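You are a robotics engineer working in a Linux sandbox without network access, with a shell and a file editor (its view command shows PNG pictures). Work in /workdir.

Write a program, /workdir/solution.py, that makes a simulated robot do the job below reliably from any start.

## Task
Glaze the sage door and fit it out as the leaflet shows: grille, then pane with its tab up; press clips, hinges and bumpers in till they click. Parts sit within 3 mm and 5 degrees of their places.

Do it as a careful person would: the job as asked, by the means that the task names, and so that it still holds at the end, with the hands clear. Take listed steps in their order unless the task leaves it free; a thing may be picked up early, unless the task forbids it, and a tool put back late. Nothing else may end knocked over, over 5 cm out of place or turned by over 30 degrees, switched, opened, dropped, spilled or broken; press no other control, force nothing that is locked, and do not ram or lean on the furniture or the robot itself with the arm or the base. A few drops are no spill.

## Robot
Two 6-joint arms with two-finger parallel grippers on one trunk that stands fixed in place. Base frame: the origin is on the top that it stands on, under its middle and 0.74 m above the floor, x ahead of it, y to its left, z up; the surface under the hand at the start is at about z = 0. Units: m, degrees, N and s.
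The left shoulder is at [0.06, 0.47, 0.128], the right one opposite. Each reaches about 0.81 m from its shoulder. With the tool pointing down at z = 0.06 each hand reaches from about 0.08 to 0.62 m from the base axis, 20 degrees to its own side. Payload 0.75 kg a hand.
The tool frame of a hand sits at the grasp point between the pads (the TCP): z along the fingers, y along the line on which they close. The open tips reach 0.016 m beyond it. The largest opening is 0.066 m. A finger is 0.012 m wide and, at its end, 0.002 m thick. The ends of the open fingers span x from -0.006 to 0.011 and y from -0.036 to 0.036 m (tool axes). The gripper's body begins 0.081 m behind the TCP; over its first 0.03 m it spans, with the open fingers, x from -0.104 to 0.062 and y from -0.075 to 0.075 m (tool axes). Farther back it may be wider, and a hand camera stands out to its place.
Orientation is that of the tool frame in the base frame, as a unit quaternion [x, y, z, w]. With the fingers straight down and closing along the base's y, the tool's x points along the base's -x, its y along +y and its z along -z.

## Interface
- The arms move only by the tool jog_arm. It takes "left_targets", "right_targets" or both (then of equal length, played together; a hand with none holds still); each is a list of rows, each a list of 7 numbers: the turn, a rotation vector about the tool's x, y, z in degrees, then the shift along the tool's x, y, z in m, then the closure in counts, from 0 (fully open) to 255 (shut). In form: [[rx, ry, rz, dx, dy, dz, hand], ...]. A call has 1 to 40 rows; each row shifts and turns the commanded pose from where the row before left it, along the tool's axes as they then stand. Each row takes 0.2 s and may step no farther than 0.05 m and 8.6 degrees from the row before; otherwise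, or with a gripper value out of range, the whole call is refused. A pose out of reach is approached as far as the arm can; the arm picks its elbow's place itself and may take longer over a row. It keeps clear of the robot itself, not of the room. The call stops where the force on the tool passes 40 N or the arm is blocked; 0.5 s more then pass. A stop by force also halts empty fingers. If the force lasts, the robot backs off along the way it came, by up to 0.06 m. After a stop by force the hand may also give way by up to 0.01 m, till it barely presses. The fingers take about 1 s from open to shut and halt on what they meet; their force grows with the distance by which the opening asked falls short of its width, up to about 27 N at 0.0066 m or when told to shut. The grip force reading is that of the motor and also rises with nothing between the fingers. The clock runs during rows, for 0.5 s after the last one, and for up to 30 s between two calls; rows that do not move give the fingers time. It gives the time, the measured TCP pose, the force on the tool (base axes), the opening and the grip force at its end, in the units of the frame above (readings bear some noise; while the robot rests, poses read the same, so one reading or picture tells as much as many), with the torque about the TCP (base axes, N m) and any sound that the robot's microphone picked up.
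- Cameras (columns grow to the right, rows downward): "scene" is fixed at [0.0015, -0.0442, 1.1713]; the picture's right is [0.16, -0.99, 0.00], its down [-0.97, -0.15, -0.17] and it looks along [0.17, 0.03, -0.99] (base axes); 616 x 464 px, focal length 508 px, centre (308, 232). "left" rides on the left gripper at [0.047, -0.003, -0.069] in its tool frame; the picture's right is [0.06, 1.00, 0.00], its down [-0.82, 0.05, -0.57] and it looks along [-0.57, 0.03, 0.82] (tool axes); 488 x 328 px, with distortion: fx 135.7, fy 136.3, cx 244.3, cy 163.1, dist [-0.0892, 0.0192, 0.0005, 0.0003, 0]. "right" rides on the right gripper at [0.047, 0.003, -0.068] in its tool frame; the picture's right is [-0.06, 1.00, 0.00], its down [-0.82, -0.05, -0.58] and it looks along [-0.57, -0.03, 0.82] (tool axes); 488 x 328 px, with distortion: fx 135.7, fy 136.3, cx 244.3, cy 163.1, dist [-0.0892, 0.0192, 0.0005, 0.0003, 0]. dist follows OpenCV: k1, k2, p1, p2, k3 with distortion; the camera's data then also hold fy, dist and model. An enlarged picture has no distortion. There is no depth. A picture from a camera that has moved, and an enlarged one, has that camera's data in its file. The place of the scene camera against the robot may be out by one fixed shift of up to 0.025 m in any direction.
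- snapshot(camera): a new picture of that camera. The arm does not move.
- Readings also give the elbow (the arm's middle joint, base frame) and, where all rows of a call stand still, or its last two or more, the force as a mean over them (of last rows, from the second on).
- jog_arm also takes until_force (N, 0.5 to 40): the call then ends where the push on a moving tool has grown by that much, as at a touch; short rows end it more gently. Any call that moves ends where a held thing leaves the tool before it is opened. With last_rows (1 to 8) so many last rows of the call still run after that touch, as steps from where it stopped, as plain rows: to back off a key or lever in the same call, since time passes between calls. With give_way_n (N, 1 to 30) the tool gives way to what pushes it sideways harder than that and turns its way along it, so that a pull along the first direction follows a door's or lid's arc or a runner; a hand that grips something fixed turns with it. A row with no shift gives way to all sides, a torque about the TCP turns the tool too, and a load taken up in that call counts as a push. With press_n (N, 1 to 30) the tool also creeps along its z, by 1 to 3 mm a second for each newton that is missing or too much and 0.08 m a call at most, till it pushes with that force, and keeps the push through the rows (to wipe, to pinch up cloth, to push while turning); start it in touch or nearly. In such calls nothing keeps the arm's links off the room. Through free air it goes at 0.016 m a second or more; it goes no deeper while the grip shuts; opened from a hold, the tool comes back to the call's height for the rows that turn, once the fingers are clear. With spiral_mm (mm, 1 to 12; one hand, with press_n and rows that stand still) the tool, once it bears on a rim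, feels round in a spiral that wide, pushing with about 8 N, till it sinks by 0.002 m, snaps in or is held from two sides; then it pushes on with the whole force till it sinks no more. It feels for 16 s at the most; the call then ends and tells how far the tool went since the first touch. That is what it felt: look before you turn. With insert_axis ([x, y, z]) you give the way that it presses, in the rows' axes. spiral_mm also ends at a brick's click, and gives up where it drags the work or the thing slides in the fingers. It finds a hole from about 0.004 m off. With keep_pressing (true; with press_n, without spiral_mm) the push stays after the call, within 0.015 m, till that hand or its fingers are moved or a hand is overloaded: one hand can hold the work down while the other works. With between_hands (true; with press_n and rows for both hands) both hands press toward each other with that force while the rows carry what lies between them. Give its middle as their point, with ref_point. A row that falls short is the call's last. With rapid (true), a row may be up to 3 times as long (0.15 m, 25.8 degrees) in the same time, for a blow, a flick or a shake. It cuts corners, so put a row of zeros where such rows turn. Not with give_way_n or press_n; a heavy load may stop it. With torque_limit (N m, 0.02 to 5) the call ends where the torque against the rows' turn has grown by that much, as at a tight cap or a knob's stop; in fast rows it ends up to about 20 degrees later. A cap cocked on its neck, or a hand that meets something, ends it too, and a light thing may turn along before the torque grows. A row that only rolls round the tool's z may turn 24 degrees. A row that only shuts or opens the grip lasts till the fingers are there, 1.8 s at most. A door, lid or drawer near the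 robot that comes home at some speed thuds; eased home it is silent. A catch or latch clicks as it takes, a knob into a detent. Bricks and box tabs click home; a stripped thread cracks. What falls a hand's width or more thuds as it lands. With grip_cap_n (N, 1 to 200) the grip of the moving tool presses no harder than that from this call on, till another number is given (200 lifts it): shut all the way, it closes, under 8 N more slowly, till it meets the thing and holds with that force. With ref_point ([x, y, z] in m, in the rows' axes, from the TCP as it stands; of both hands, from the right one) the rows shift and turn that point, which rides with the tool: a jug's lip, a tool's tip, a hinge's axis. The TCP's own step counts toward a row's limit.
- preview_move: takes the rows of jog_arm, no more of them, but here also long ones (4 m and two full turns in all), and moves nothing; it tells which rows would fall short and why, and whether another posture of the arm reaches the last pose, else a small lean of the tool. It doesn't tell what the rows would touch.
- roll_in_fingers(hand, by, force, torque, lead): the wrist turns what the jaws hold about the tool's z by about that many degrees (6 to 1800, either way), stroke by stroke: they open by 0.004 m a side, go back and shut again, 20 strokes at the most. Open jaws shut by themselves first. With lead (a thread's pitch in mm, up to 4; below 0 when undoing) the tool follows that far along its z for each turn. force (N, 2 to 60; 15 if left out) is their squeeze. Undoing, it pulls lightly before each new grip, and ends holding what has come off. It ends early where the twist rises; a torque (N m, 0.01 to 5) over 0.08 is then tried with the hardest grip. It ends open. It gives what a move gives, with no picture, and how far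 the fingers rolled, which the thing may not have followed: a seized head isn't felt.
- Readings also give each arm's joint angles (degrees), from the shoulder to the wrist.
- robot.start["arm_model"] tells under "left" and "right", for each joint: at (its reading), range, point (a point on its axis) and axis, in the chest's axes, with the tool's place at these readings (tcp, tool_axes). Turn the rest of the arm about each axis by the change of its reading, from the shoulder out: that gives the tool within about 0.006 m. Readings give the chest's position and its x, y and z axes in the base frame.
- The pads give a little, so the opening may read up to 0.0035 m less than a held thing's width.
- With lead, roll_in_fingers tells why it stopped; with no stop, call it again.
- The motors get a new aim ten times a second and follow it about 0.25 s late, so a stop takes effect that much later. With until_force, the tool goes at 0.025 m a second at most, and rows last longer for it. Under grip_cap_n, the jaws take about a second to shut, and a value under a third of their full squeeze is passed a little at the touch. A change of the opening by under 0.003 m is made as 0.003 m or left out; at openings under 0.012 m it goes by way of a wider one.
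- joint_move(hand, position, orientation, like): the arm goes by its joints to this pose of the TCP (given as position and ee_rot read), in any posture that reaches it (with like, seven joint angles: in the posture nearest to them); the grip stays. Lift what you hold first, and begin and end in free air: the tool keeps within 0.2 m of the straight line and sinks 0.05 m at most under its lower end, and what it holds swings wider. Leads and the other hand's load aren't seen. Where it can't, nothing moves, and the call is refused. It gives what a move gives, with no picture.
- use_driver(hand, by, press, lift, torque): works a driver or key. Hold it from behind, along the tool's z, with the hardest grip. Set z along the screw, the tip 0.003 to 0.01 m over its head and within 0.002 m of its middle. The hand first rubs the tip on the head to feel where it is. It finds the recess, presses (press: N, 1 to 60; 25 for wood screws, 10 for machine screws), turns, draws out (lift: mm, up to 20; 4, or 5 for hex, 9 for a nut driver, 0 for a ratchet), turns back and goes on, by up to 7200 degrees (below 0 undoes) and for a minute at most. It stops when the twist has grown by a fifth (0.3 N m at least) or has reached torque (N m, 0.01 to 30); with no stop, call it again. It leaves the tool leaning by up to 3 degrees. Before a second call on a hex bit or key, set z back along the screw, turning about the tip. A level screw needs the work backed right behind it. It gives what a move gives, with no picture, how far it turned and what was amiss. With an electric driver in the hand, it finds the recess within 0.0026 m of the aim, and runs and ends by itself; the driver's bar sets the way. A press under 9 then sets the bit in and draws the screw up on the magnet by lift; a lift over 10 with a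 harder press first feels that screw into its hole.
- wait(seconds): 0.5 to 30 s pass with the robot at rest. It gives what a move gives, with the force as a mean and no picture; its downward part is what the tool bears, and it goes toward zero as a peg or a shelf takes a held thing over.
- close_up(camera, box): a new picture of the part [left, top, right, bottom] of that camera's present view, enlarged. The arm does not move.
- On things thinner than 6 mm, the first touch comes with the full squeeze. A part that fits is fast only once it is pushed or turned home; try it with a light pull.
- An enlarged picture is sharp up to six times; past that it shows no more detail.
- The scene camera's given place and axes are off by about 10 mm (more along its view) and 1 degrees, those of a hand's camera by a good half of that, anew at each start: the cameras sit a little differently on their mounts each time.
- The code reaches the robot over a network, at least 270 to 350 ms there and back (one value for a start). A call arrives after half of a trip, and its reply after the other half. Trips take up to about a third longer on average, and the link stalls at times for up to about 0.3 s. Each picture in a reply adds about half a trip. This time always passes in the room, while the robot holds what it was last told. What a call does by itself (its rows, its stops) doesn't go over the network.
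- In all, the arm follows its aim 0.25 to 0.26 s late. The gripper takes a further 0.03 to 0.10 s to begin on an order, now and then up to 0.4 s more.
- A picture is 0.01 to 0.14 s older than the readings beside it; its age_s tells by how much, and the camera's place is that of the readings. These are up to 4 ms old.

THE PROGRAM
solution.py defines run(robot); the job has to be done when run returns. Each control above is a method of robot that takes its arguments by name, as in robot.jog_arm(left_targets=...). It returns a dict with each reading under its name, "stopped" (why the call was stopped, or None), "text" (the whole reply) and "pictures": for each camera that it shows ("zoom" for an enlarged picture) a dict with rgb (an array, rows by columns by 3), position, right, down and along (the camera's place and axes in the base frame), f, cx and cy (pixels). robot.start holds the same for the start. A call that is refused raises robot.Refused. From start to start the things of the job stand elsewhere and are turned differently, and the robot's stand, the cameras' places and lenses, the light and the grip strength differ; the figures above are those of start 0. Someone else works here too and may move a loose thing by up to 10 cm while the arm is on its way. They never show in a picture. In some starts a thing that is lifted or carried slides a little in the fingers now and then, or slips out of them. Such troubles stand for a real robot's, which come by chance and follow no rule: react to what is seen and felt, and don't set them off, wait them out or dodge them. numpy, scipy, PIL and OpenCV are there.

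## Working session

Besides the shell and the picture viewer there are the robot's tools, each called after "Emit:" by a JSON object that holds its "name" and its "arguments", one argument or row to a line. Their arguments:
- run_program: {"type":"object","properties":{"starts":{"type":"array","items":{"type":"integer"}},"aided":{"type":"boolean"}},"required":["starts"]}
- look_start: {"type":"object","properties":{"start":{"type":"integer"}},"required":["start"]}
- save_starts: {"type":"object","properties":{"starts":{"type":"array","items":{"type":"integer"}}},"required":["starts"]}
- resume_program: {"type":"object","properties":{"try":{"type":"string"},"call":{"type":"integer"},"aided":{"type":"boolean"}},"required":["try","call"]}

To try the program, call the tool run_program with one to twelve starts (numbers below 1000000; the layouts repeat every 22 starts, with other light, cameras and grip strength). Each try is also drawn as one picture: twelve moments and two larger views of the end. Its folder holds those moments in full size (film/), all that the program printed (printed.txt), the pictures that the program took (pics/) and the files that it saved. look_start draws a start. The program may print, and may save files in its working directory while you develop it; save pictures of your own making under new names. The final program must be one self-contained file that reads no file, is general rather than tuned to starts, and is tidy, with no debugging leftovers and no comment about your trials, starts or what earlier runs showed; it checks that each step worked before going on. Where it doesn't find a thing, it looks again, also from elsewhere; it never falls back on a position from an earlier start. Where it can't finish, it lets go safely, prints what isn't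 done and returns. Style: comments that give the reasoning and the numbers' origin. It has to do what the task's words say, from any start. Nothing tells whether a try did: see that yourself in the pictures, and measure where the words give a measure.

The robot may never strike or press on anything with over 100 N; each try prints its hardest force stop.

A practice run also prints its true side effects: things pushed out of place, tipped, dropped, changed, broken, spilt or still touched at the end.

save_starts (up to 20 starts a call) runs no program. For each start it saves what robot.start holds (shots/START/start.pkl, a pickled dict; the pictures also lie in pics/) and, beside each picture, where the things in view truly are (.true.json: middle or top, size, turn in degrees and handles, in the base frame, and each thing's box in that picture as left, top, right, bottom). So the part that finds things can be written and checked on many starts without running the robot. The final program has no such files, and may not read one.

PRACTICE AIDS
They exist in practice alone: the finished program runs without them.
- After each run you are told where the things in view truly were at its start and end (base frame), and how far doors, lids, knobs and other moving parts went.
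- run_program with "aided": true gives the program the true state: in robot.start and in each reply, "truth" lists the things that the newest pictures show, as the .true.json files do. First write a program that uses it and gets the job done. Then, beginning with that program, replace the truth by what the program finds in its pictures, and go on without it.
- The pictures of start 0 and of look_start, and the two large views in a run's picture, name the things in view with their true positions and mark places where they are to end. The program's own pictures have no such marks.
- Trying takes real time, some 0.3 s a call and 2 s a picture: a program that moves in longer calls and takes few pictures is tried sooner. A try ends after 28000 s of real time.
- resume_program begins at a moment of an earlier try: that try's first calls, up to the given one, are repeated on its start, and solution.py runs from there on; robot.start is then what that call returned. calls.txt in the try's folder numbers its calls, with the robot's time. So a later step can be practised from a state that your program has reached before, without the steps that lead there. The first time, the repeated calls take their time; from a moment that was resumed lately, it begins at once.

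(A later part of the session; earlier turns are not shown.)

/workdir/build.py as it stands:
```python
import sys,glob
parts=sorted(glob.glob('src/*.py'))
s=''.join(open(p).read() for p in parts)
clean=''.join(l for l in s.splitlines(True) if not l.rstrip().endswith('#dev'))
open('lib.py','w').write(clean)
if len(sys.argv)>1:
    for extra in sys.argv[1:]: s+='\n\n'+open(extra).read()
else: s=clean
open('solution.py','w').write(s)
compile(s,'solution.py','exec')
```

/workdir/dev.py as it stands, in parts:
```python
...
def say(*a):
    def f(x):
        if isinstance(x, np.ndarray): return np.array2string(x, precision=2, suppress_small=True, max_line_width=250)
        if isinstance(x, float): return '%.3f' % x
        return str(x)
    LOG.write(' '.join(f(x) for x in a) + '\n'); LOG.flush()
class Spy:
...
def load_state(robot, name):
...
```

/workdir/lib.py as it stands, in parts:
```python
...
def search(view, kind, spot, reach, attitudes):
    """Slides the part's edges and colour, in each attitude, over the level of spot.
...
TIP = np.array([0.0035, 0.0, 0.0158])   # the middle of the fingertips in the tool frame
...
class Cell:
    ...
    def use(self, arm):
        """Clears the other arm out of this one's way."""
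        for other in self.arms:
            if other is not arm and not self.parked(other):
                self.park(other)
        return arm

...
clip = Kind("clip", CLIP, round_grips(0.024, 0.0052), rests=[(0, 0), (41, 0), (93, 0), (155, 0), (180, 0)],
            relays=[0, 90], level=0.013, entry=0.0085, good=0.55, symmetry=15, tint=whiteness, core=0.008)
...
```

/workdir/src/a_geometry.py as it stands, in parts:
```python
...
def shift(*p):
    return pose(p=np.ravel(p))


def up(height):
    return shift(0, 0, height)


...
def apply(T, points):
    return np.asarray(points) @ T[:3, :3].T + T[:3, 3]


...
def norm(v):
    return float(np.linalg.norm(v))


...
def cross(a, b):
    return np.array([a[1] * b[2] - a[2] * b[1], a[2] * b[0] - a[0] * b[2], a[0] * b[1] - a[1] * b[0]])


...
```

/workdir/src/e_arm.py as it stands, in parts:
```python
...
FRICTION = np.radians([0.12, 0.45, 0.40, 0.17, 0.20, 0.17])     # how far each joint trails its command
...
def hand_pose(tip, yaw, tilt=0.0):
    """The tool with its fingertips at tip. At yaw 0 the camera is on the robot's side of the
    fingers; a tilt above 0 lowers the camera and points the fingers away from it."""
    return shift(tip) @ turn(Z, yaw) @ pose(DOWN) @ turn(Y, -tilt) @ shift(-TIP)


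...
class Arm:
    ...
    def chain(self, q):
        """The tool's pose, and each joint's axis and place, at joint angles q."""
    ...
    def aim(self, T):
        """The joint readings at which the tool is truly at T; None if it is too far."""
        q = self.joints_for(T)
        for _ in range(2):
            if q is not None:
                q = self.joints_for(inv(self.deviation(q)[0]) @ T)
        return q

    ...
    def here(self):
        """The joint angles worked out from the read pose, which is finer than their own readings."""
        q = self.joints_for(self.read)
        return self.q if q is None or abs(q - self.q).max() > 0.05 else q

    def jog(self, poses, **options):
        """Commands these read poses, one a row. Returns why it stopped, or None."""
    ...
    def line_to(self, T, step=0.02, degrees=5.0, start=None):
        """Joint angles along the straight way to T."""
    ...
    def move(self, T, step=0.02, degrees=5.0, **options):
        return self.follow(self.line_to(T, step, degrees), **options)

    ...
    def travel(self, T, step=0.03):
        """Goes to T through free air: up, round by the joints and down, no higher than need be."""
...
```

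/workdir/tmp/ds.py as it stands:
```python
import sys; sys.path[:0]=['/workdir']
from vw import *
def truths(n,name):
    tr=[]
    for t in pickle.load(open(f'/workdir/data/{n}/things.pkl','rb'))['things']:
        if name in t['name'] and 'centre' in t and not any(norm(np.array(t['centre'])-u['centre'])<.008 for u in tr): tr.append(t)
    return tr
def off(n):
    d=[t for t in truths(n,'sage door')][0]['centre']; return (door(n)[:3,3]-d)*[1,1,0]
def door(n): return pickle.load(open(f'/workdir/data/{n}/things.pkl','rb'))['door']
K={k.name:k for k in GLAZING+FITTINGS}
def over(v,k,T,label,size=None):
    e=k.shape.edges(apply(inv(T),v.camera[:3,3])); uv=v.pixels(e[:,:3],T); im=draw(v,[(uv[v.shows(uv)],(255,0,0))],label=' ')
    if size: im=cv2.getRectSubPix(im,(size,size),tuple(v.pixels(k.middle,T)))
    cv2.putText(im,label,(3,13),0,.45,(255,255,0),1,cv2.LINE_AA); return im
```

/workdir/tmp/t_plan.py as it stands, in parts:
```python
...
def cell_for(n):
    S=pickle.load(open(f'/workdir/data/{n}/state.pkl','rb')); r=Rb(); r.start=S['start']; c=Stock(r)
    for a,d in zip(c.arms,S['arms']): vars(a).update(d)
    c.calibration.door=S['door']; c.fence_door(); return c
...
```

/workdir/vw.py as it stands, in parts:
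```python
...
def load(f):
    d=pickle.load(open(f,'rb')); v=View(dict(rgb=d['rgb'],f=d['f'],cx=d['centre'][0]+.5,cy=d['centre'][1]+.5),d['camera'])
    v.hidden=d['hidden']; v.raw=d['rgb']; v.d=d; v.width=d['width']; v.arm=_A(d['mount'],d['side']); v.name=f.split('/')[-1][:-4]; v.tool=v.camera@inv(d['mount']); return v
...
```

```bash
cd /workdir && grep -v "approach\|examine " runs/026_start22/log.txt | cut -c1-130
```

```text
LEG pane 0.000 True left [0, 0]
  round it 148 [ 0.39 -0.08  0.04 -0.14 -0.1  -0.11] [-2.6  0.1  0.2]
  gripped 149 1.000 [ 1.15 -0.77  0.13  0.11  0.1   0.01]
  in hand 151 0.922 0.922 [-0.27  0.16 -0.28  0.25  0.03  0.28] w 1.000
  in hand 153 0.915 0.915 [-0.2  -0.19  0.07 -0.16  0.18 -0.1 ] w 1.000
  door 154 0.943 181 [-0.23 -0.25  0.11]
  lined up 156 [ 0.09 -0.75  4.83  0.04 -0.37 -0.03]
  laid 157 [-0.59  0.17 -0.04  0.05  0.29  0.28]
  in 157 [-0.59  0.17 -0.04  0.05  0.29  0.28]
saved state159.pkl
LEG clip 0.031 True right [5, 5]
  round it 166 [ 0.49 -0.09  0.85  0.18  0.13  0.12] [1.4 1.4 0.5]
  gripped 167 22.100 [0.5  0.01 0.85 0.19 0.13 0.  ]
  in hand 169 0.677 0.905 [ 0.6   0.06  0.31 -0.01 -3.27 -0.  ] w 22.100
    unturned 0.570 0.690 [ 0.48  0.07  0.29 -0.    0.   -0.  ]
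  in hand 171 0.433 0.738 [-0.19  0.24 -0.44  0.64  5.3   0.09] w 22.100
  door 173 0.939 355 [ 0.34  0.12 -0.04]
  hole 1.000 12 [ 0.3   0.18 -0.04]
  lined up 175 [-0.32  0.75  7.7   0.54 -0.03  0.02]
  peck 176 [ 0.12 -0.18 -6.62] [ 0.2  -0.05 -0.11] [5.1 6.2 5.4]
  in 177 [-0.09  0.16  1.78 -0.04  0.03 -0.08]
  before press right 181 5.000 0.679 [ 0.8   0.36 -1.27  0.28 -1.8   0.4 ]
  push 24 184 [ 0.77  0.34 10.42] [412.82  -9.09  59.77] 
  push 30 185 [ 7.74  9.08 27.27] [412.94  -8.27  58.66] snap
clicked True
saved state187.pkl
LEG clip 0.500 True right [20, 20]
  round it 194 [ 0.14 -0.13  0.47  0.33 -0.02 -0.11] [-0.1 -0.3  1.1]
  gripped 195 22.100 [ 0.06  0.58  0.44 -0.1   0.06 -0.03]
  in hand 197 0.406 0.744 [-0.06 -0.04  0.23 -0.12 -1.59 -0.  ] w 22.100
    unturned 0.384 0.700 [-0.1  -0.12 -0.13  0.   -0.   -0.  ]
  in hand 199 0.286 0.737 [ 0.23 -0.19  0.18  0.66 -2.77  0.13] w 22.100
    unturned 0.230 0.625 [ 0.06 -0.29 -0.11  0.   -0.   -0.  ]
  door 201 0.935 245 [-0.33 -0.59  0.25]
  hole 1.000 12 [-0.37 -0.51  0.25]
  lined up 203 [-0.55 -0.28 16.63  0.05  0.05  0.14]
  peck 204 [-0.33 -0.09 -7.7 ] [-0.22  0.12  0.2 ] [-1.1 -3.2 -0.6]
  in 205 [-0.52  0.16  0.57  0.02  0.54  0.11]
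  before press left 210 0.000 0.734 [ 0.52  0.19  0.2   2.39 -0.25 -0.14]
  push 24 213 [-1.25  0.43 17.09] [334.7  116.53  59.13] snap
clicked True
saved state215.pkl
LEG clip 0.125 True right [10, 10]
  round it 222 [-0.01  0.42  0.08  0.01  0.05 -0.24] [ 1.2  0.1 -0.2]
  gripped 223 22.100 [-0.1   0.14  0.05 -0.01 -0.06 -0.25]
  in hand 225 0.742 0.907 [ 0.13  0.01 -0.3  -0.17 -2.58  0.  ] w 22.100
    unturned 0.606 0.636 [ 0.09 -0.02 -0.54 -0.    0.    0.  ]
  in hand 227 0.669 0.907 [ 0.23 -0.05  0.35 -0.52 -2.62 -0.01] w 22.100
    unturned 0.545 0.659 [ 0.2  -0.05  0.1  -0.    0.    0.  ]
  door 229 0.866 129 [-0.54 -0.66  0.22]
  hole 1.000 12 [-0.52 -0.85  0.22]
  lined up 231 [ 1.41  0.65 12.06  0.16  0.09  0.26]
  peck 232 [ 0.34  0.12 -1.12] [ 0.14 -0.01 -0.15] [-2.6 -1.4 -0.9]
  peck 233 [ 0.01  1.1  -0.57] [ 0.4  -0.13  0.18] [0.7 1.1 0.2]
  peck 234 [-0.07 -0.03 -0.63] [ 0.29 -0.12  0.19] [-1.4 -2.3 -0.2]
  peck 235 [-0.35  0.78 -0.48] [ 0.4  -0.13  0.18] [ 0.1 -0.2 -0.3]
  peck 236 [-0.68  0.39 -1.24] [0.41 0.12 0.3 ] [0.7 1.5 0.3]
  peck 237 [ 0.52  0.74 -0.58] [ 0.5  -0.13  0.06] [-0.7  0.6  0. ]
  peck 238 [ 0.86  0.84 -0.14] [ 0.4  -0.13  0.18] [ 0.3 -0.5 -0.7]
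  peck 239 [-0.06  0.55 -0.27] [0.38 0.11 0.06] [ 1.2  0.3 -0.2]
  in hand 242 0.688 0.953 [-0.09  0.14  0.17 -0.48 -2.27  0.05] w 22.100
    unturned 0.548 0.674 [-0.12  0.13 -0.05 -0.    0.    0.  ]
  door 244 0.868 151 [-0.76 -0.71 -0.1 ]
  hole 1.000 12 [-0.77 -0.8  -0.1 ]
  lined up 246 [ 0.13  0.3  12.72 -0.    0.22 -0.07]
  peck 247 [ 1.02  0.52 -0.71] [ 0.22 -0.37 -0.15] [-1.3 -1.6  1. ]
  peck 248 [ 0.66  0.3  -1.  ] [ 0.23 -0.25 -0.03] [-1.6 -2.2 -0.2]
  peck 249 [ 0.97  0.78 -0.81] [ 0.35 -0.36 -0.04] [ 0.6 -0.4 -0.7]
  peck 250 [ 0.94  0.88 -0.41] [ 0.34 -0.25 -0.04] [-2.6 -1.6 -0.7]
  peck 251 [1.78 1.06 0.19] [ 0.34 -0.48 -0.05] [-1.1 -1.5  0.3]
  peck 252 [ 1.16  1.19 -0.12] [ 0.34 -0.36 -0.16] [-1.4 -2.6 -0.9]
  peck 253 [ 1.2   0.73 -0.31] [ 0.23 -0.37 -0.03] [-2.  -1.9 -0.3]
  peck 254 [1.96 1.54 0.48] [ 0.46 -0.48 -0.06] [-0.4 -0.3  0.8]
  in hand 257 0.677 0.930 [-0.07 -0.1   0.3  -0.77 -2.26  0.05] w 22.100
    unturned 0.530 0.636 [-0.09 -0.08  0.04 -0.    0.    0.  ]
  door 259 0.853 145 [-0.82 -0.65  0.2 ]
  hole 1.000 12 [-0.77 -0.97  0.2 ]
  lined up 261 [ 0.09 -0.18 11.7  -0.09  0.18 -0.05]
  peck 262 [ 0.27 -0.05 -1.03] [ 0.28 -0.15  0.32] [1.4 0.5 0.3]
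  peck 263 [ 0.47  0.24 -1.43] [ 0.37 -0.15 -0.03] [ 1.1  0.5 -0.2]
  peck 264 [ 0.65  0.33 -1.44] [ 0.5  -0.27  0.3 ] [ 1.2  1.6 -0.2]
  peck 265 [-0.1  -0.39 -1.34] [ 0.39 -0.27  0.21] [-0.8 -0.4 -0.6]
  peck 266 [0.06 0.25 0.33] [ 0.48 -0.4  -0.04] [-0.7 -1.4 -1.1]
  peck 267 [0.57 0.97 0.63] [ 0.52 -0.62  0.41] [-0.2 -0.1 -0.2]
  peck 268 [-0.04  0.87  0.24] [ 0.52 -0.39  0.41] [ 1.3 -0.2  0.1]
  peck 269 [0.08 0.65 0.55] [ 0.52 -0.38  0.41] [0.3 0.4 0.3]
Traceback (most recent call last):
  File "solution.py", line 1788, in run
    c.insert(b.T); part.seat=seat; seat.part=part
    ~~~~~~~~^^^^^
  File "solution.py", line 1687, in insert
    raise Trouble(f"the {self.kind.name} doesn't go into its place")
<run_path>.Trouble: the clip doesn't go into its place
```

```bash
cd /workdir && awk '($1>=167 && $1<=186) || ($1>=198&&$1<=205) || ($1>=226&&$1<=235)' runs/026_start22/mycalls.txt | grep -v close_up | cut -c1-125
```

```text
167 jog_arm {'right_targets': 1} t=381.7 p=[0.3615, -0.3248, 0.0352] F=[0.8, -0.2, 0.9] w=0.0221 g=30.1 stop=None {'left_mean
168 jog_arm {'right_targets': 6} t=383.8 p=[0.3597, -0.3242, 0.0623] F=[1.0, 0.2, -0.6] w=0.0221 g=30.4 stop=None {"right joi
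170 jog_arm {'right_targets': 30} t=391.6 p=[0.3855, 0.0009, 0.0954] F=[2.0, 3.0, 1.0] w=0.0221 g=30.0 stop=None {"right join
174 jog_arm {'right_targets': 6} t=395.1 p=[0.4104, -0.0073, 0.0826] F=[-5.0, -6.6, -0.9] w=0.0221 g=30.7 stop=None {"right j
175 jog_arm {'right_targets': 3} t=396.6 p=[0.4106, -0.0068, 0.0755] F=[-3.7, -5.4, -0.2] w=0.0221 g=30.0 stop=None {"right j
176 jog_arm {'right_targets': 8} t=398.9 p=[0.4106, -0.0062, 0.0697] F=[5.1, 6.2, 5.4] w=0.0221 g=29.3 stop=None {"right join
177 jog_arm {'right_targets': 4} t=400.6 p=[0.4105, -0.0063, 0.0696] F=[-1.3, -1.2, 2.7] w=0.0221 g=30.2 stop=None {"right jo
178 jog_arm {'right_targets': 1} t=401.8 p=[0.4109, -0.0058, 0.0695] F=[2.5, 1.8, 1.0] w=0.0362 g=0.0 stop=None {'left_mean f
179 jog_arm {'right_targets': 7} t=404.0 p=[0.4108, -0.0061, 0.1013] F=[-0.7, 0.1, 0.3] w=0.0362 g=0.1 stop=None {"right join
180 jog_arm {'right_targets': 8} t=406.8 p=[0.4061, -0.0085, 0.0985] F=[-0.7, -1.6, -0.9] w=0.0 g=22.3 stop=None {"right join
182 jog_arm {'right_targets': 5} t=409.3 p=[0.4077, -0.0075, 0.0831] F=[6.1, 6.6, 0.8] w=0.0 g=22.2 stop=None {"right joints 
183 jog_arm {'right_targets': 6} t=411.3 p=[0.4072, -0.0077, 0.0775] F=[-0.3, -1.3, -0.2] w=0.0 g=22.4 stop=None {"right join
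184 jog_arm {'right_targets': 8} t=413.8 p=[0.4062, -0.0095, 0.0762] F=[-0.1, -0.3, 10.4] w=0.0 g=22.7 stop=None {'left_mean 
185 jog_arm {'right_targets': 8} t=416.2 p=[0.4064, -0.0088, 0.0751] F=[6.9, 6.5, 28.9] w=0.0 g=22.2 stop=None {'left_mean fo
186 jog_arm {'right_targets': 5} t=418.0 p=[0.4069, -0.0092, 0.0771] F=[-1.5, -1.4, -2.0] w=0.0 g=22.3 stop=None {"right join
198 jog_arm {'right_targets': 18} t=448.2 p=[0.3353, 0.0844, 0.0904] F=[-4.5, -5.0, -1.2] w=0.0221 g=30.0 stop=None {"right j
202 jog_arm {'right_targets': 6} t=451.8 p=[0.3354, 0.1095, 0.0862] F=[2.8, 4.4, 0.6] w=0.0221 g=29.5 stop=None {"right joint
203 jog_arm {'right_targets': 4} t=453.4 p=[0.3337, 0.1095, 0.0866] F=[-4.0, -8.1, -0.4] w=0.0221 g=30.0 stop=None {"right jo
204 jog_arm {'right_targets': 8} t=455.9 p=[0.334, 0.1089, 0.0708] F=[-1.1, -3.2, -0.6] w=0.0221 g=29.8 stop=None {"right joi
205 jog_arm {'right_targets': 3} t=457.3 p=[0.3344, 0.1094, 0.0705] F=[-1.8, -3.6, 4.7] w=0.0221 g=29.6 stop=None {"right joi
226 jog_arm {'right_targets': 22} t=506.4 p=[0.361, -0.1303, 0.0937] F=[-2.2, -2.7, 0.0] w=0.0221 g=29.9 stop=None {"right jo
230 jog_arm {'right_targets': 6} t=509.9 p=[0.3388, -0.131, 0.0819] F=[-0.6, -0.9, -1.3] w=0.0221 g=29.9 stop=None {"right jo
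231 jog_arm {'right_targets': 3} t=511.4 p=[0.3394, -0.129, 0.0821] F=[2.2, 3.1, 0.1] w=0.0221 g=30.1 stop=None {"right joint
232 jog_arm {'right_targets': 8} t=513.8 p=[0.3383, -0.1296, 0.0774] F=[-2.6, -1.4, -0.9] w=0.0221 g=30.3 stop=None {"right j
233 jog_arm {'right_targets': 10} t=516.9 p=[0.338, -0.1287, 0.078] F=[0.7, 1.1, 0.2] w=0.0221 g=30.1 stop=None {"right joint
234 jog_arm {'right_targets': 10} t=519.7 p=[0.3379, -0.1298, 0.0779] F=[-1.4, -2.3, -0.2] w=0.0221 g=29.7 stop=None {"right 
235 jog_arm {'right_targets': 10} t=522.5 p=[0.3376, -0.129, 0.0781] F=[0.1, -0.2, -0.3] w=0.0221 g=29.0 stop=None {"right jo
```

```bash
cd /workdir && cat > exp7.py <<'E'
def run(robot):
    robot=Spy(robot)
    try:
        cell=load_state(robot,'/workdir/runs/022_start22/state142.pkl'); D=[]
        arm=cell.use(cell.right); rng=np.random.default_rng(0)
        for spot,yaw,tilt in (((0,.1245,0),65,20),((0,-.1245,0),50,0),((-.2,-.15,0),50,0)):
            H=up(.05)@hand_pose(apply(cell.door,spot),yaw,tilt); arm.travel(H); arm.move(up(-.01)@H); arm.move(H)
            for hold in (1,4):
                for d in ((0,0,-4),(0,0,-8),(0,0,-4),(0,0,0),(0,0,-12),(0,0,0),(3,0,0),(0,3,0),(0,0,0)):
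                    G=shift(np.array(d)/1000)@H; path=arm.line_to(G,.0045); q0=arm.here()
                    steps=np.diff([q0]+path,axis=0); led=[arm.chain(q+FRICTION*np.clip(s/(.1*FRICTION),-1,1))[0] for q,s in zip(path,steps)]
                    arm.jog(led+[led[-1]]*hold+[arm.chain(path[-1])[0]])
                    q=arm.here(); say(hold,d,'miss',(apply(arm.pose,TIP)-apply(G,TIP))*1e3,'step',np.degrees(path[-1]-q0),'jmiss',np.degrees(q-path[-1]))
                    D.append((spot,hold,q0,path[-1],q))
        pickle.dump(D,open('D.pkl','wb'))
    except Exception: say(traceback.format_exc()); print(traceback.format_exc()[-600:])
E
python3 build.py dev.py exp7.py
```

```text
(no output)
```

Emit:
{"name": "resume_program", "arguments": {
  "try": "022_start22",
  "call": 142
}}

```text
start 22: the program ran to its end; ended at 356 s after 11 calls; force stops 0; side effects: none; picture: runs/027_start22/film.png
truly, at the start (base frame, m): glazing grille middle [0.427, 0.325, 0.025], turned -13.0 degrees; acrylic pane middle [0.468, 0.496, 0.036], turned -13.0 degrees; glazing clip middle [0.406, -0.212, 0.009], turned -149.0 degrees; glazing clip middle [0.358, -0.326, 0.018], turned 125.0 degrees; glazing clip middle [0.144, -0.337, 0.009], turned -29.0 degrees; glazing clip middle [0.276, -0.511, 0.009], turned -132.0 degrees; press-in hinge middle [0.118, -0.236, 0.014], turned -55.0 degrees; press-in hinge middle [0.293, -0.413, 0.023], turned -46.0 degrees; stem bumper middle [0.178, -0.077, 0.006], turned 175.0 degrees; stem bumper middle [0.254, -0.235, 0.015], turned 174.0 degrees; sage door middle [0.335, -0.005, 0.04], turned -90.0 degrees; fittings board middle [0.321, -0.334, 0.014], turned -90.0 degrees; leaflet middle [0.635, -0.132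, 0.133], turned -83.0 degrees
truly, at the end (base frame, m): glazing grille middle [0.336, -0.005, 0.041], turned 90.0 degrees; acrylic pane middle [0.468, 0.496, 0.036], turned -13.0 degrees; glazing clip middle [0.406, -0.212, 0.009], turned -149.0 degrees; glazing clip middle [0.358, -0.326, 0.018], turned 125.0 degrees; glazing clip middle [0.144, -0.337, 0.009], turned -29.0 degrees; glazing clip middle [0.276, -0.511, 0.009], turned -132.0 degrees; press-in hinge middle [0.118, -0.236, 0.014], turned -55.0 degrees; press-in hinge middle [0.293, -0.413, 0.023], turned -46.0 degrees; sage door middle [0.335, -0.005, 0.04], turned -90.0 degrees; glazing rest middle [0.448, 0.41, 0.011], turned -103.0 degrees; leaflet middle [0.635, -0.132, 0.133], turned -83.0 degrees
Traceback (most recent call last):
  File "solution.py", line 1783, in run
    G=shift(np.array(d)/1000)@H; path=arm.line_to(G,.0045); q0=arm.here()
                                      ~~~~~~~~~~~^^^^^^^^^
  File "solution.py", line 830, in line_to
    raise OutOfReach(f"the {self.side} arm can't reach along that line")
<run_path>.OutOfReach: the right arm can't reach along that line
```

```bash
cd /workdir && cat runs/027_start22/log.txt | sed 's/  */ /g' | cut -c1-150
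```

```text
1 (0, 0, -4) miss [-0.95 1.12 -4.97] step [ 0.06 -1.2 4.61 0.09 -3.21 -0.05] jmiss [ 0.15 -0.47 1.9 -0.09 -1.54 0.17]
1 (0, 0, -8) miss [-1.09 1.12 -8.19] step [-0.15 -0.03 -0.15 0.09 0.29 -0.17] jmiss [ 0.16 -0.07 1.68 -0.06 -1.48 0.21]
1 (0, 0, -4) miss [-1.17 1.26 5.74] step [-0.16 0.57 -3.43 0.06 2.73 -0.21] jmiss [ 0.17 -0.76 0.52 -0.06 -0.46 0.2 ]
1 (0, 0, 0) miss [-1.57 0.42 8.75] step [-0.17 1.42 -2.59 0.06 1.87 -0.2 ] jmiss [ 0.13 -1.32 1.07 0.05 -0.52 0.17]
1 (0, 0, -12) miss [0.66 0.07 1.18] step [-0.13 -0.23 4.29 -0.04 -3.28 -0.19] jmiss [ 0.03 -0.63 1.08 -0.24 -0.85 0.08]
1 (0, 0, 0) miss [-0.09 -0.27 8.19] step [-0.03 2.18 -6.44 0.23 4.65 -0.07] jmiss [ 0.02 -1.99 2.53 -0.03 -1.49 0.01]
1 (3, 0, 0) miss [-0.48 0.44 9.1 ] step [-0.29 3.38 -5.28 0.12 2.84 -0.27] jmiss [ 0.05 -1.15 0.68 0. -0.38 0.17]
Traceback (most recent call last):
 File "solution.py", line 1783, in run
 G=shift(np.array(d)/1000)@H; path=arm.line_to(G,.0045); q0=arm.here()
 ~~~~~~~~~~~^^^^^^^^^
 File "solution.py", line 830, in line_to
 raise OutOfReach(f"the {self.side} arm can't reach along that line")
<run_path>.OutOfReach: the right arm can't reach along that line
```

```bash
cd /workdir && cat > exp7.py <<'E'
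def run(robot):
    robot=Spy(robot)
    try:
        cell=load_state(robot,'/workdir/runs/022_start22/state142.pkl'); D=[]
        arm=cell.use(cell.right); rng=np.random.default_rng(0)
        for el in (32,45,65,100):
            Hs=[hand_pose(arm.shoulder*[1,1,0]+[r*.5,r*.866,.085],60,0) for r in np.arange(.2,.62,.002)]
            H=min(Hs,key=lambda H:abs(np.degrees(arm.aim(H)[2])-el) if arm.aim(H) is not None else 999); say('elbow',el,H[:3,3])
            arm.travel(H); arm.move(up(-.01)@H); arm.move(H);arm.move(H)
            for hold in (1,4):
                for d in ((0,0,-4),(0,0,-8),(0,0,-4),(0,0,0),(0,0,-12),(0,0,0),(3,0,0),(0,0,0)):
                    G=shift(np.array(d)/1000)@H; path=arm.line_to(G,.0045); q0=arm.here()
                    steps=np.diff([q0]+path,axis=0); led=[arm.chain(q+FRICTION*np.clip(s/(.1*FRICTION),-1,1))[0] for q,s in zip(path,steps)]
                    arm.jog(led+[led[-1]]*hold+[arm.chain(path[-1])[0]])
                    q=arm.here(); say(hold,d,((apply(arm.pose,TIP)-apply(G,TIP))*1e3).round(1),'st',np.degrees(path[-1]-q0)[[1,2,4]],'ms',np.degrees(q-path[-1])[[1,2,4]])
                    D.append((el,hold,q0,path[-1],q))
        pickle.dump(D,open('D.pkl','wb'))
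    except Exception: say(traceback.format_exc()); print(traceback.format_exc()[-600:])
E
python3 build.py dev.py exp7.py
```

```text
(no output)
```

Emit:
{"name": "resume_program", "arguments": {
  "try": "022_start22",
  "call": 142
}}

```text
start 22: the program ran to its end; ended at 487 s after 81 calls; force stops 0; side effects: none; picture: runs/028_start22/film.png
truly, at the start (base frame, m): glazing grille middle [0.427, 0.325, 0.025], turned -13.0 degrees; acrylic pane middle [0.468, 0.496, 0.036], turned -13.0 degrees; glazing clip middle [0.406, -0.212, 0.009], turned -149.0 degrees; glazing clip middle [0.358, -0.326, 0.018], turned 125.0 degrees; glazing clip middle [0.144, -0.337, 0.009], turned -29.0 degrees; glazing clip middle [0.276, -0.511, 0.009], turned -132.0 degrees; press-in hinge middle [0.118, -0.236, 0.014], turned -55.0 degrees; press-in hinge middle [0.293, -0.413, 0.023], turned -46.0 degrees; stem bumper middle [0.178, -0.077, 0.006], turned 175.0 degrees; stem bumper middle [0.254, -0.235, 0.015], turned 174.0 degrees; sage door middle [0.335, -0.005, 0.04], turned -90.0 degrees; fittings board middle [0.321, -0.334, 0.014], turned -90.0 degrees; leaflet middle [0.635, -0.132, 0.133], turned -83.0 degrees
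truly, at the end (base frame, m): glazing grille middle [0.336, -0.005, 0.041], turned 90.0 degrees; acrylic pane middle [0.468, 0.496, 0.036], turned -13.0 degrees; glazing clip middle [0.406, -0.212, 0.009], turned -149.0 degrees; glazing clip middle [0.358, -0.326, 0.018], turned 125.0 degrees; glazing clip middle [0.144, -0.337, 0.009], turned -29.0 degrees; press-in hinge middle [0.118, -0.236, 0.014], turned -55.0 degrees; stem bumper middle [0.178, -0.077, 0.006], turned 175.0 degrees; stem bumper middle [0.254, -0.235, 0.015], turned 174.0 degrees; sage door middle [0.335, -0.005, 0.04], turned -90.0 degrees; fittings board middle [0.321, -0.334, 0.014], turned -90.0 degrees; glazing rest middle [0.448, 0.41, 0.011], turned -103.0 degrees; leaflet middle [0.635, -0.132, 0.133], turned -83.0 degrees
```

```bash
cd /workdir && cat runs/028_start22/log.txt | sed 's/  */ /g;s/, /,/g' | cut -c1-150
```

```text
elbow 32 [0.35 0.02 0.1 ]
1 (0,0,-4) [-0.6 0.2 3.1] st [ 0.48 0.83 -0.78] ms [-0.25 -0.13 0.18]
1 (0,0,-8) [0.6 1. 2.9] st [ 0.08 1.22 -1.1 ] ms [-0.14 -0.29 -0.02]
1 (0,0,-4) [-0.3 -0.4 3.6] st [ 0.31 -0.8 0.93] ms [-0.41 0.08 0.14]
1 (0,0,0) [0.1 0.2 7.6] st [ 0.62 -1.25 0.82] ms [-0.59 -0.33 0.33]
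1 (0,0,-12) [-0.5 -0.3 -1.1] st [ 0.09 3.6 -3.09] ms [ 0.29 -0.35 0.37]
1 (0,0,0) [0.6 1.2 3.2] st [ 0.22 -2.93 2.39] ms [-0.01 -0.6 0.17]
1 (3,0,0) [0.5 0.8 7.1] st [ 0.83 -0.97 0.58] ms [-0.76 0.09 -0.17]
1 (0,0,0) [ 0.6 -0.2 2.5] st [-0.06 1.48 -0.58] ms [ 0.3 -1.07 0.8 ]
4 (0,0,-4) [ 0.1 0.8 -3. ] st [-0.51 2.24 -1.76] ms [ 0.62 -0.6 0.19]
4 (0,0,-8) [-0.1 0.6 -4.1] st [-0.78 1.69 -1.11] ms [ 0.74 -0.62 0.25]
4 (0,0,-4) [-0.4 -0.2 -3.1] st [-0.57 -0.47 0.67] ms [ 0.2 0.22 -0.15]
4 (0,0,0) [-0.5 -0.6 -2.6] st [ 0.01 -1.39 1.11] ms [-0.14 0.77 -0.42]
4 (0,0,-12) [-0.3 0.2 -5.4] st [-0.37 2.5 -2.34] ms [ 0.33 0.41 -0.47]
4 (0,0,0) [0.5 1.2 3.9] st [ 0.18 -3.69 3.24] ms [-0.17 -0.45 0.06]
4 (3,0,0) [0.6 1.1 4.5] st [ 0.98 -1.12 0.69] ms [ 0.26 -1.38 0.74]
4 (0,0,0) [ 0.6 0.1 -6.7] st [-1.08 2.95 -1.49] ms [ 0.6 0.13 -0.36]
elbow 45 [0.34 0.01 0.1 ]
1 (0,0,-4) [-0.4 0.1 -0.1] st [ 0.21 1.23 -1.4 ] ms [-0.25 0.47 -0.41]
1 (0,0,-8) [-0.3 -0.1 -0.1] st [ 0.28 0.25 -0.33] ms [-0.31 0.59 -0.46]
1 (0,0,-4) [0.1 0.5 4.5] st [ 0.29 -1.31 1.2 ] ms [-0.4 -0.14 0.09]
1 (0,0,0) [0.1 0.3 1.6] st [ 0.39 -0.61 0.66] ms [-0.27 0.18 -0.2 ]
1 (0,0,-12) [ 0.1 -0. 4. ] st [ 0.35 1.97 -2.03] ms [-0.38 -0.07 0.16]
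1 (0,0,0) [-0.1 -0.1 1.2] st [ 0.3 -2.08 2.06] ms [-0.28 0.28 -0.18]
1 (3,0,0) [0.1 0.5 5.3] st [ 0.79 -1.21 0.61] ms [-0.81 0.47 -0.44]
1 (0,0,0) [-0.5 0.2 0.3] st [0.3 0.47 0.02] ms [-0.26 0.44 -0.36]
4 (0,0,-4) [-0.4 -0.4 -0.9] st [ 0.27 0.31 -0.4 ] ms [-0.26 0.66 -0.49]
4 (0,0,-8) [-0.2 0.2 0.4] st [ 0.29 0.05 -0.25] ms [-0.31 0.47 -0.46]
4 (0,0,-4) [-0. 0.9 2.4] st [ 0.28 -1.19 1.2 ] ms [-0.29 0.06 -0.22]
4 (0,0,0) [-0.2 0.5 3.6] st [ 0.28 -0.81 0.98] ms [-0.35 -0.05 0.01]
4 (0,0,-12) [0.4 0.9 3. ] st [ 0.43 2.2 -2.24] ms [-0.45 0.24 -0.4 ]
4 (0,0,0) [-0.6 -0.9 -0.2] st [ 0.37 -2.4 2.63] ms [-0.32 0.63 -0.29]
4 (3,0,0) [-0.7 0.7 6.2] st [ 0.82 -1.56 0.71] ms [-0.89 0.45 -0.35]
4 (0,0,0) [-0.4 1.1 2.4] st [ 0.38 0.48 -0.07] ms [-0.26 0.02 -0.17]
elbow 65 [ 0.32 -0.03 0.1 ]
1 (0,0,-4) [0.1 0.4 1. ] st [ 0.18 0.66 -0.8 ] ms [-0.2 0.16 -0.25]
1 (0,0,-8) [-0.4 -0.1 0.4] st [ 0.36 0.35 -0.41] ms [-0.33 0.49 -0.46]
1 (0,0,-4) [-0.4 -0.3 -0.7] st [ 0.18 -1.01 1.13] ms [-0.25 0.57 -0.52]
1 (0,0,0) [-0.4 -0.8 -1.6] st [ 0.11 -1.1 1.19] ms [-0.1 0.48 -0.31]
1 (0,0,-12) [0.5 0.9 0.9] st [ 0.55 1.06 -1.68] ms [-0.21 0.18 -0.43]
1 (0,0,0) [ 0.1 0.4 -2.8] st [-0.25 -1.72 2.42] ms [ 0.22 0.15 -0.32]
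1 (3,0,0) [0.2 0.6 1.8] st [ 0.12 -0.76 0.57] ms [-0.09 -0.2 0.1 ]
1 (0,0,0) [ 1.1 0.9 -1.2] st [-0.26 0.8 -0.35] ms [ 0.18 -0.08 -0.3 ]
4 (0,0,-4) [ 0.7 0.4 -1.6] st [-0.04 0.61 -0.37] ms [ 0.04 0.23 -0.47]
4 (0,0,-8) [ 0.5 0. -0.6] st [ 0.11 0.28 -0.2 ] ms [-0.04 0.18 -0.28]
4 (0,0,-4) [ 0.2 0.5 -0.8] st [-0.11 -0.69 0.95] ms [ 0.02 0.12 -0.28]
4 (0,0,0) [ 0.7 1.3 -1.2] st [-0.16 -0.65 0.95] ms [ 0.12 0.02 -0.44]
4 (0,0,-12) [0.1 0.5 2. ] st [ 0.33 1.52 -1.55] ms [-0.31 0.15 -0.23]
4 (0,0,0) [-0. -0.3 -2.6] st [-0.14 -1.68 2.22] ms [ 0.04 0.42 -0.45]
4 (3,0,0) [-1. 0.5 0.8] st [ 0.31 -1.03 0.7 ] ms [-0.26 0.28 -0.26]
4 (0,0,0) [0.7 0.2 0.1] st [-0.09 0.33 0.01] ms [ 0.08 -0.15 0.02]
elbow 100 [ 0.26 -0.13 0.1 ]
1 (0,0,-4) [0.4 0.6 1.5] st [ 0.25 0.56 -0.51] ms [-0.18 -0.07 -0.05]
1 (0,0,-8) [0.5 0.4 1.7] st [ 0.46 0.48 -0.65] ms [-0.21 -0.04 -0.04]
1 (0,0,-4) [-0.9 -0.1 -0.8] st [-0.08 -0.38 0.74] ms [ 0.12 -0.01 0.15]
1 (0,0,0) [-0.5 0.8 -2. ] st [-0.4 -0.41 0.55] ms [ 0.28 0.01 -0.19]
1 (0,0,-12) [0.9 0.5 1.8] st [ 0.58 1.24 -1.93] ms [-0.1 -0.23 0.15]
1 (0,0,0) [-1. -1. -2.5] st [-0.76 -1.02 1.96] ms [ 0.15 0.31 -0.14]
1 (3,0,0) [-0.8 -0.9 -0.5] st [ 0.11 -0.68 0.25] ms [-0.11 0.25 -0.06]
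1 (0,0,0) [ 0.5 0.6 -0.4] st [-0.16 0.13 -0.05] ms [ 0.21 -0.22 0.08]
4 (0,0,-4) [ 0.2 -0.2 0.5] st [ 0.07 0.65 -0.78] ms [-0. -0.1 0.18]
4 (0,0,-8) [0.5 0.4 0.5] st [ 0.29 0.52 -0.88] ms [ 0.11 -0.27 0.23]
4 (0,0,-4) [ 0.1 -0.4 -2.4] st [-0.4 -0.15 0.48] ms [ 0.3 0.09 -0.12]
4 (0,0,0) [-0. -0. -1.9] st [-0.57 -0.51 0.82] ms [ 0.29 -0.03 0. ]
4 (0,0,-12) [ 0. -0.1 -0.1] st [ 0.57 1.28 -2.11] ms [ 0.07 -0.1 0.15]
4 (0,0,0) [ 0.1 -0. -1.8] st [-0.93 -1.15 1.96] ms [ 0.24 0.03 -0.1 ]
4 (3,0,0) [-0.2 -0. -0.1] st [ 0.03 -0.4 0.21] ms [ 0.03 -0.03 0.08]
4 (0,0,0) [ 0.5 0.3 -1.6] st [-0.29 0.4 -0.19] ms [ 0.27 -0.07 -0.08]
```

```bash
cd /workdir && cat > tmp/t_f.py <<'E'
import sys,re; sys.path[:0]=['/workdir/tmp']
from t_plan import *
c=cell_for(22); arm=c.right
D=pickle.load(open('runs/028_start22/D.pkl','rb'))
L=[l for l in open('runs/028_start22/mycalls.txt') if 'right_targets' in l]
P=[np.array(eval(re.search(r' p=(\[.*?\])',l).group(1))) for l in L]; F=[np.array(eval(re.search(r' F=(\[.*?\])',l).group(1))) for l in L]
k=0; K=np.array([43,265,227]); rows=[]
for el,hold,q0,g,q in D:
    p=arm.chain(q)[0][:3,3]
    while norm(P[k]-p)>2e-4: k+=1
    tool,axes,pts=arm.chain(q); J=np.cross(axes,tool[:3,3]-pts)[:3]; pred=-J@F[k]/K; k+=1
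    off=np.degrees(q[:3]+pred-g[:3]); rows.append((el,hold,*np.degrees((g-q0)[1:3]),*np.degrees((q-g)[1:3]),*np.degrees(pred[1:3]),*off[1:3],((q[:3]+pred-g[:3])[1:]@J[1:])[2]*1e3,(p-arm.chain(g)[0][:3,3])[2]*1e3))
R=np.array(rows)
for el in (32,45,65,100):
    r=R[R[:,0]==el]; print(el,'z cmd off',r[:,10].round(1)); print('   z miss  ',r[:,11].round(1))
    print('   sh: sign*pred',(np.sign(r[:,2])*r[:,6]).round(2)); print('   el: sign*pred',(np.sign(r[:,3])*r[:,7]).round(2))
E
python3 tmp/t_f.py
```

```text
32 z cmd off [  8.5  -0.5   8.2  13.    3.3  -0.3  12.3   7.3  -4.  -10.2  -4.3   1.2  -7.1  -0.2   3.  -12.8]
   z miss   [ 3.1  2.9  3.6  7.6 -1.1  3.2  7.1  2.5 -3.  -4.1 -3.1 -2.6 -5.4  4.   4.6 -6.7]
   sh: sign*pred [-0.3   0.16 -0.25 -0.27 -0.24  0.19 -0.27  0.28 -0.03 -0.3  -0.04 -0.24 -0.    0.27  0.09 -0.29]
   el: sign*pred [-0.45  0.34  0.4   0.51 -0.37 -0.32  0.48 -0.39  0.12  0.6  -0.16  0.28  0.33 -0.28 -0.15  0.62]
45 z cmd off [ 0.6 -2.1  1.5 -0.   5.9  0.4  7.6  0.5  1.4 -0.8 -1.4  3.7  2.6  2.9  7.6  3.8]
   z miss   [-0.  -0.   4.6  1.7  4.1  1.3  5.4  0.3 -0.9  0.5  2.5  3.7  3.1 -0.2  6.3  2.5]
   sh: sign*pred [-0.05  0.07  0.18  0.07 -0.11  0.01 -0.11 -0.06 -0.22 -0.05  0.22 -0.02  0.01 -0.18 -0.05 -0.09]
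   el: sign*pred [-0.03  0.26 -0.24 -0.2  -0.15 -0.13  0.23  0.06 -0.05  0.33 -0.33 -0.03  0.07  0.28  0.17 -0.1 ]
65 z cmd off [ 2.4  2.5  4.1  3.   0.9 -5.   3.7 -3.9  0.1 -1.5 -2.9 -3.5  3.6 -4.7  3.1 -2.3]
   z miss   [ 1.   0.4 -0.7 -1.6  0.9 -2.8  1.8 -1.2 -1.6 -0.6 -0.8 -1.2  2.  -2.6  0.9  0.1]
   sh: sign*pred [-0.04 -0.08 -0.28 -0.26 -0.03 -0.1  -0.09 -0.11  0.1   0.03 -0.11 -0.06 -0.06 -0.07 -0.12 -0.13]
   el: sign*pred [-0.2  -0.27  0.45  0.44  0.06 -0.25  0.21  0.33 -0.16  0.11 -0.2  -0.34 -0.2  -0.28  0.21  0.22]
100 z cmd off [ 0.6  0.3 -0.4 -1.9  1.7 -0.4  2.4 -1.1  1.8  1.9 -2.6 -1.8 -0.1 -0.2  0.5 -1.7]
   z miss   [ 1.5  1.6 -0.8 -2.   1.8 -2.6 -0.5 -0.4  0.5  0.5 -2.5 -1.9 -0.  -1.8 -0.1 -1.6]
   sh: sign*pred [ 0.07  0.09  0.07  0.06 -0.    0.15 -0.19  0.01 -0.09 -0.09  0.02  0.07 -0.03  0.17 -0.06  0.07]
   el: sign*pred [ 0.09  0.15 -0.02 -0.06  0.03  0.24  0.31  0.15 -0.14 -0.14 -0.06 -0.07  0.06  0.07  0.03  0.14]
```

```bash
cd /workdir && ls && wc -l src/*.py
```

```text
build.py
data
dev.py
exp1.py
exp2.py
exp3.py
exp4.py
exp5.py
exp6.py
exp7.py
exp_cal.py
exph.py
lib.py
mont.py
pics
runs
shots
show.py
solution.py
src
start0
tmp
vw.py
  107 src/a_geometry.py
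  139 src/b_fit.py
   90 src/c_door.py
   99 src/ca_shapes.py
  160 src/cb_find.py
   50 src/d_room.py
  328 src/e_arm.py
   76 src/f_calibration.py
  110 src/g_cell.py
  113 src/h_parts.py
  131 src/i_stock.py
  110 src/j_plan.py
  174 src/k_hands.py
   31 src/l_job.py
 1718 total
```

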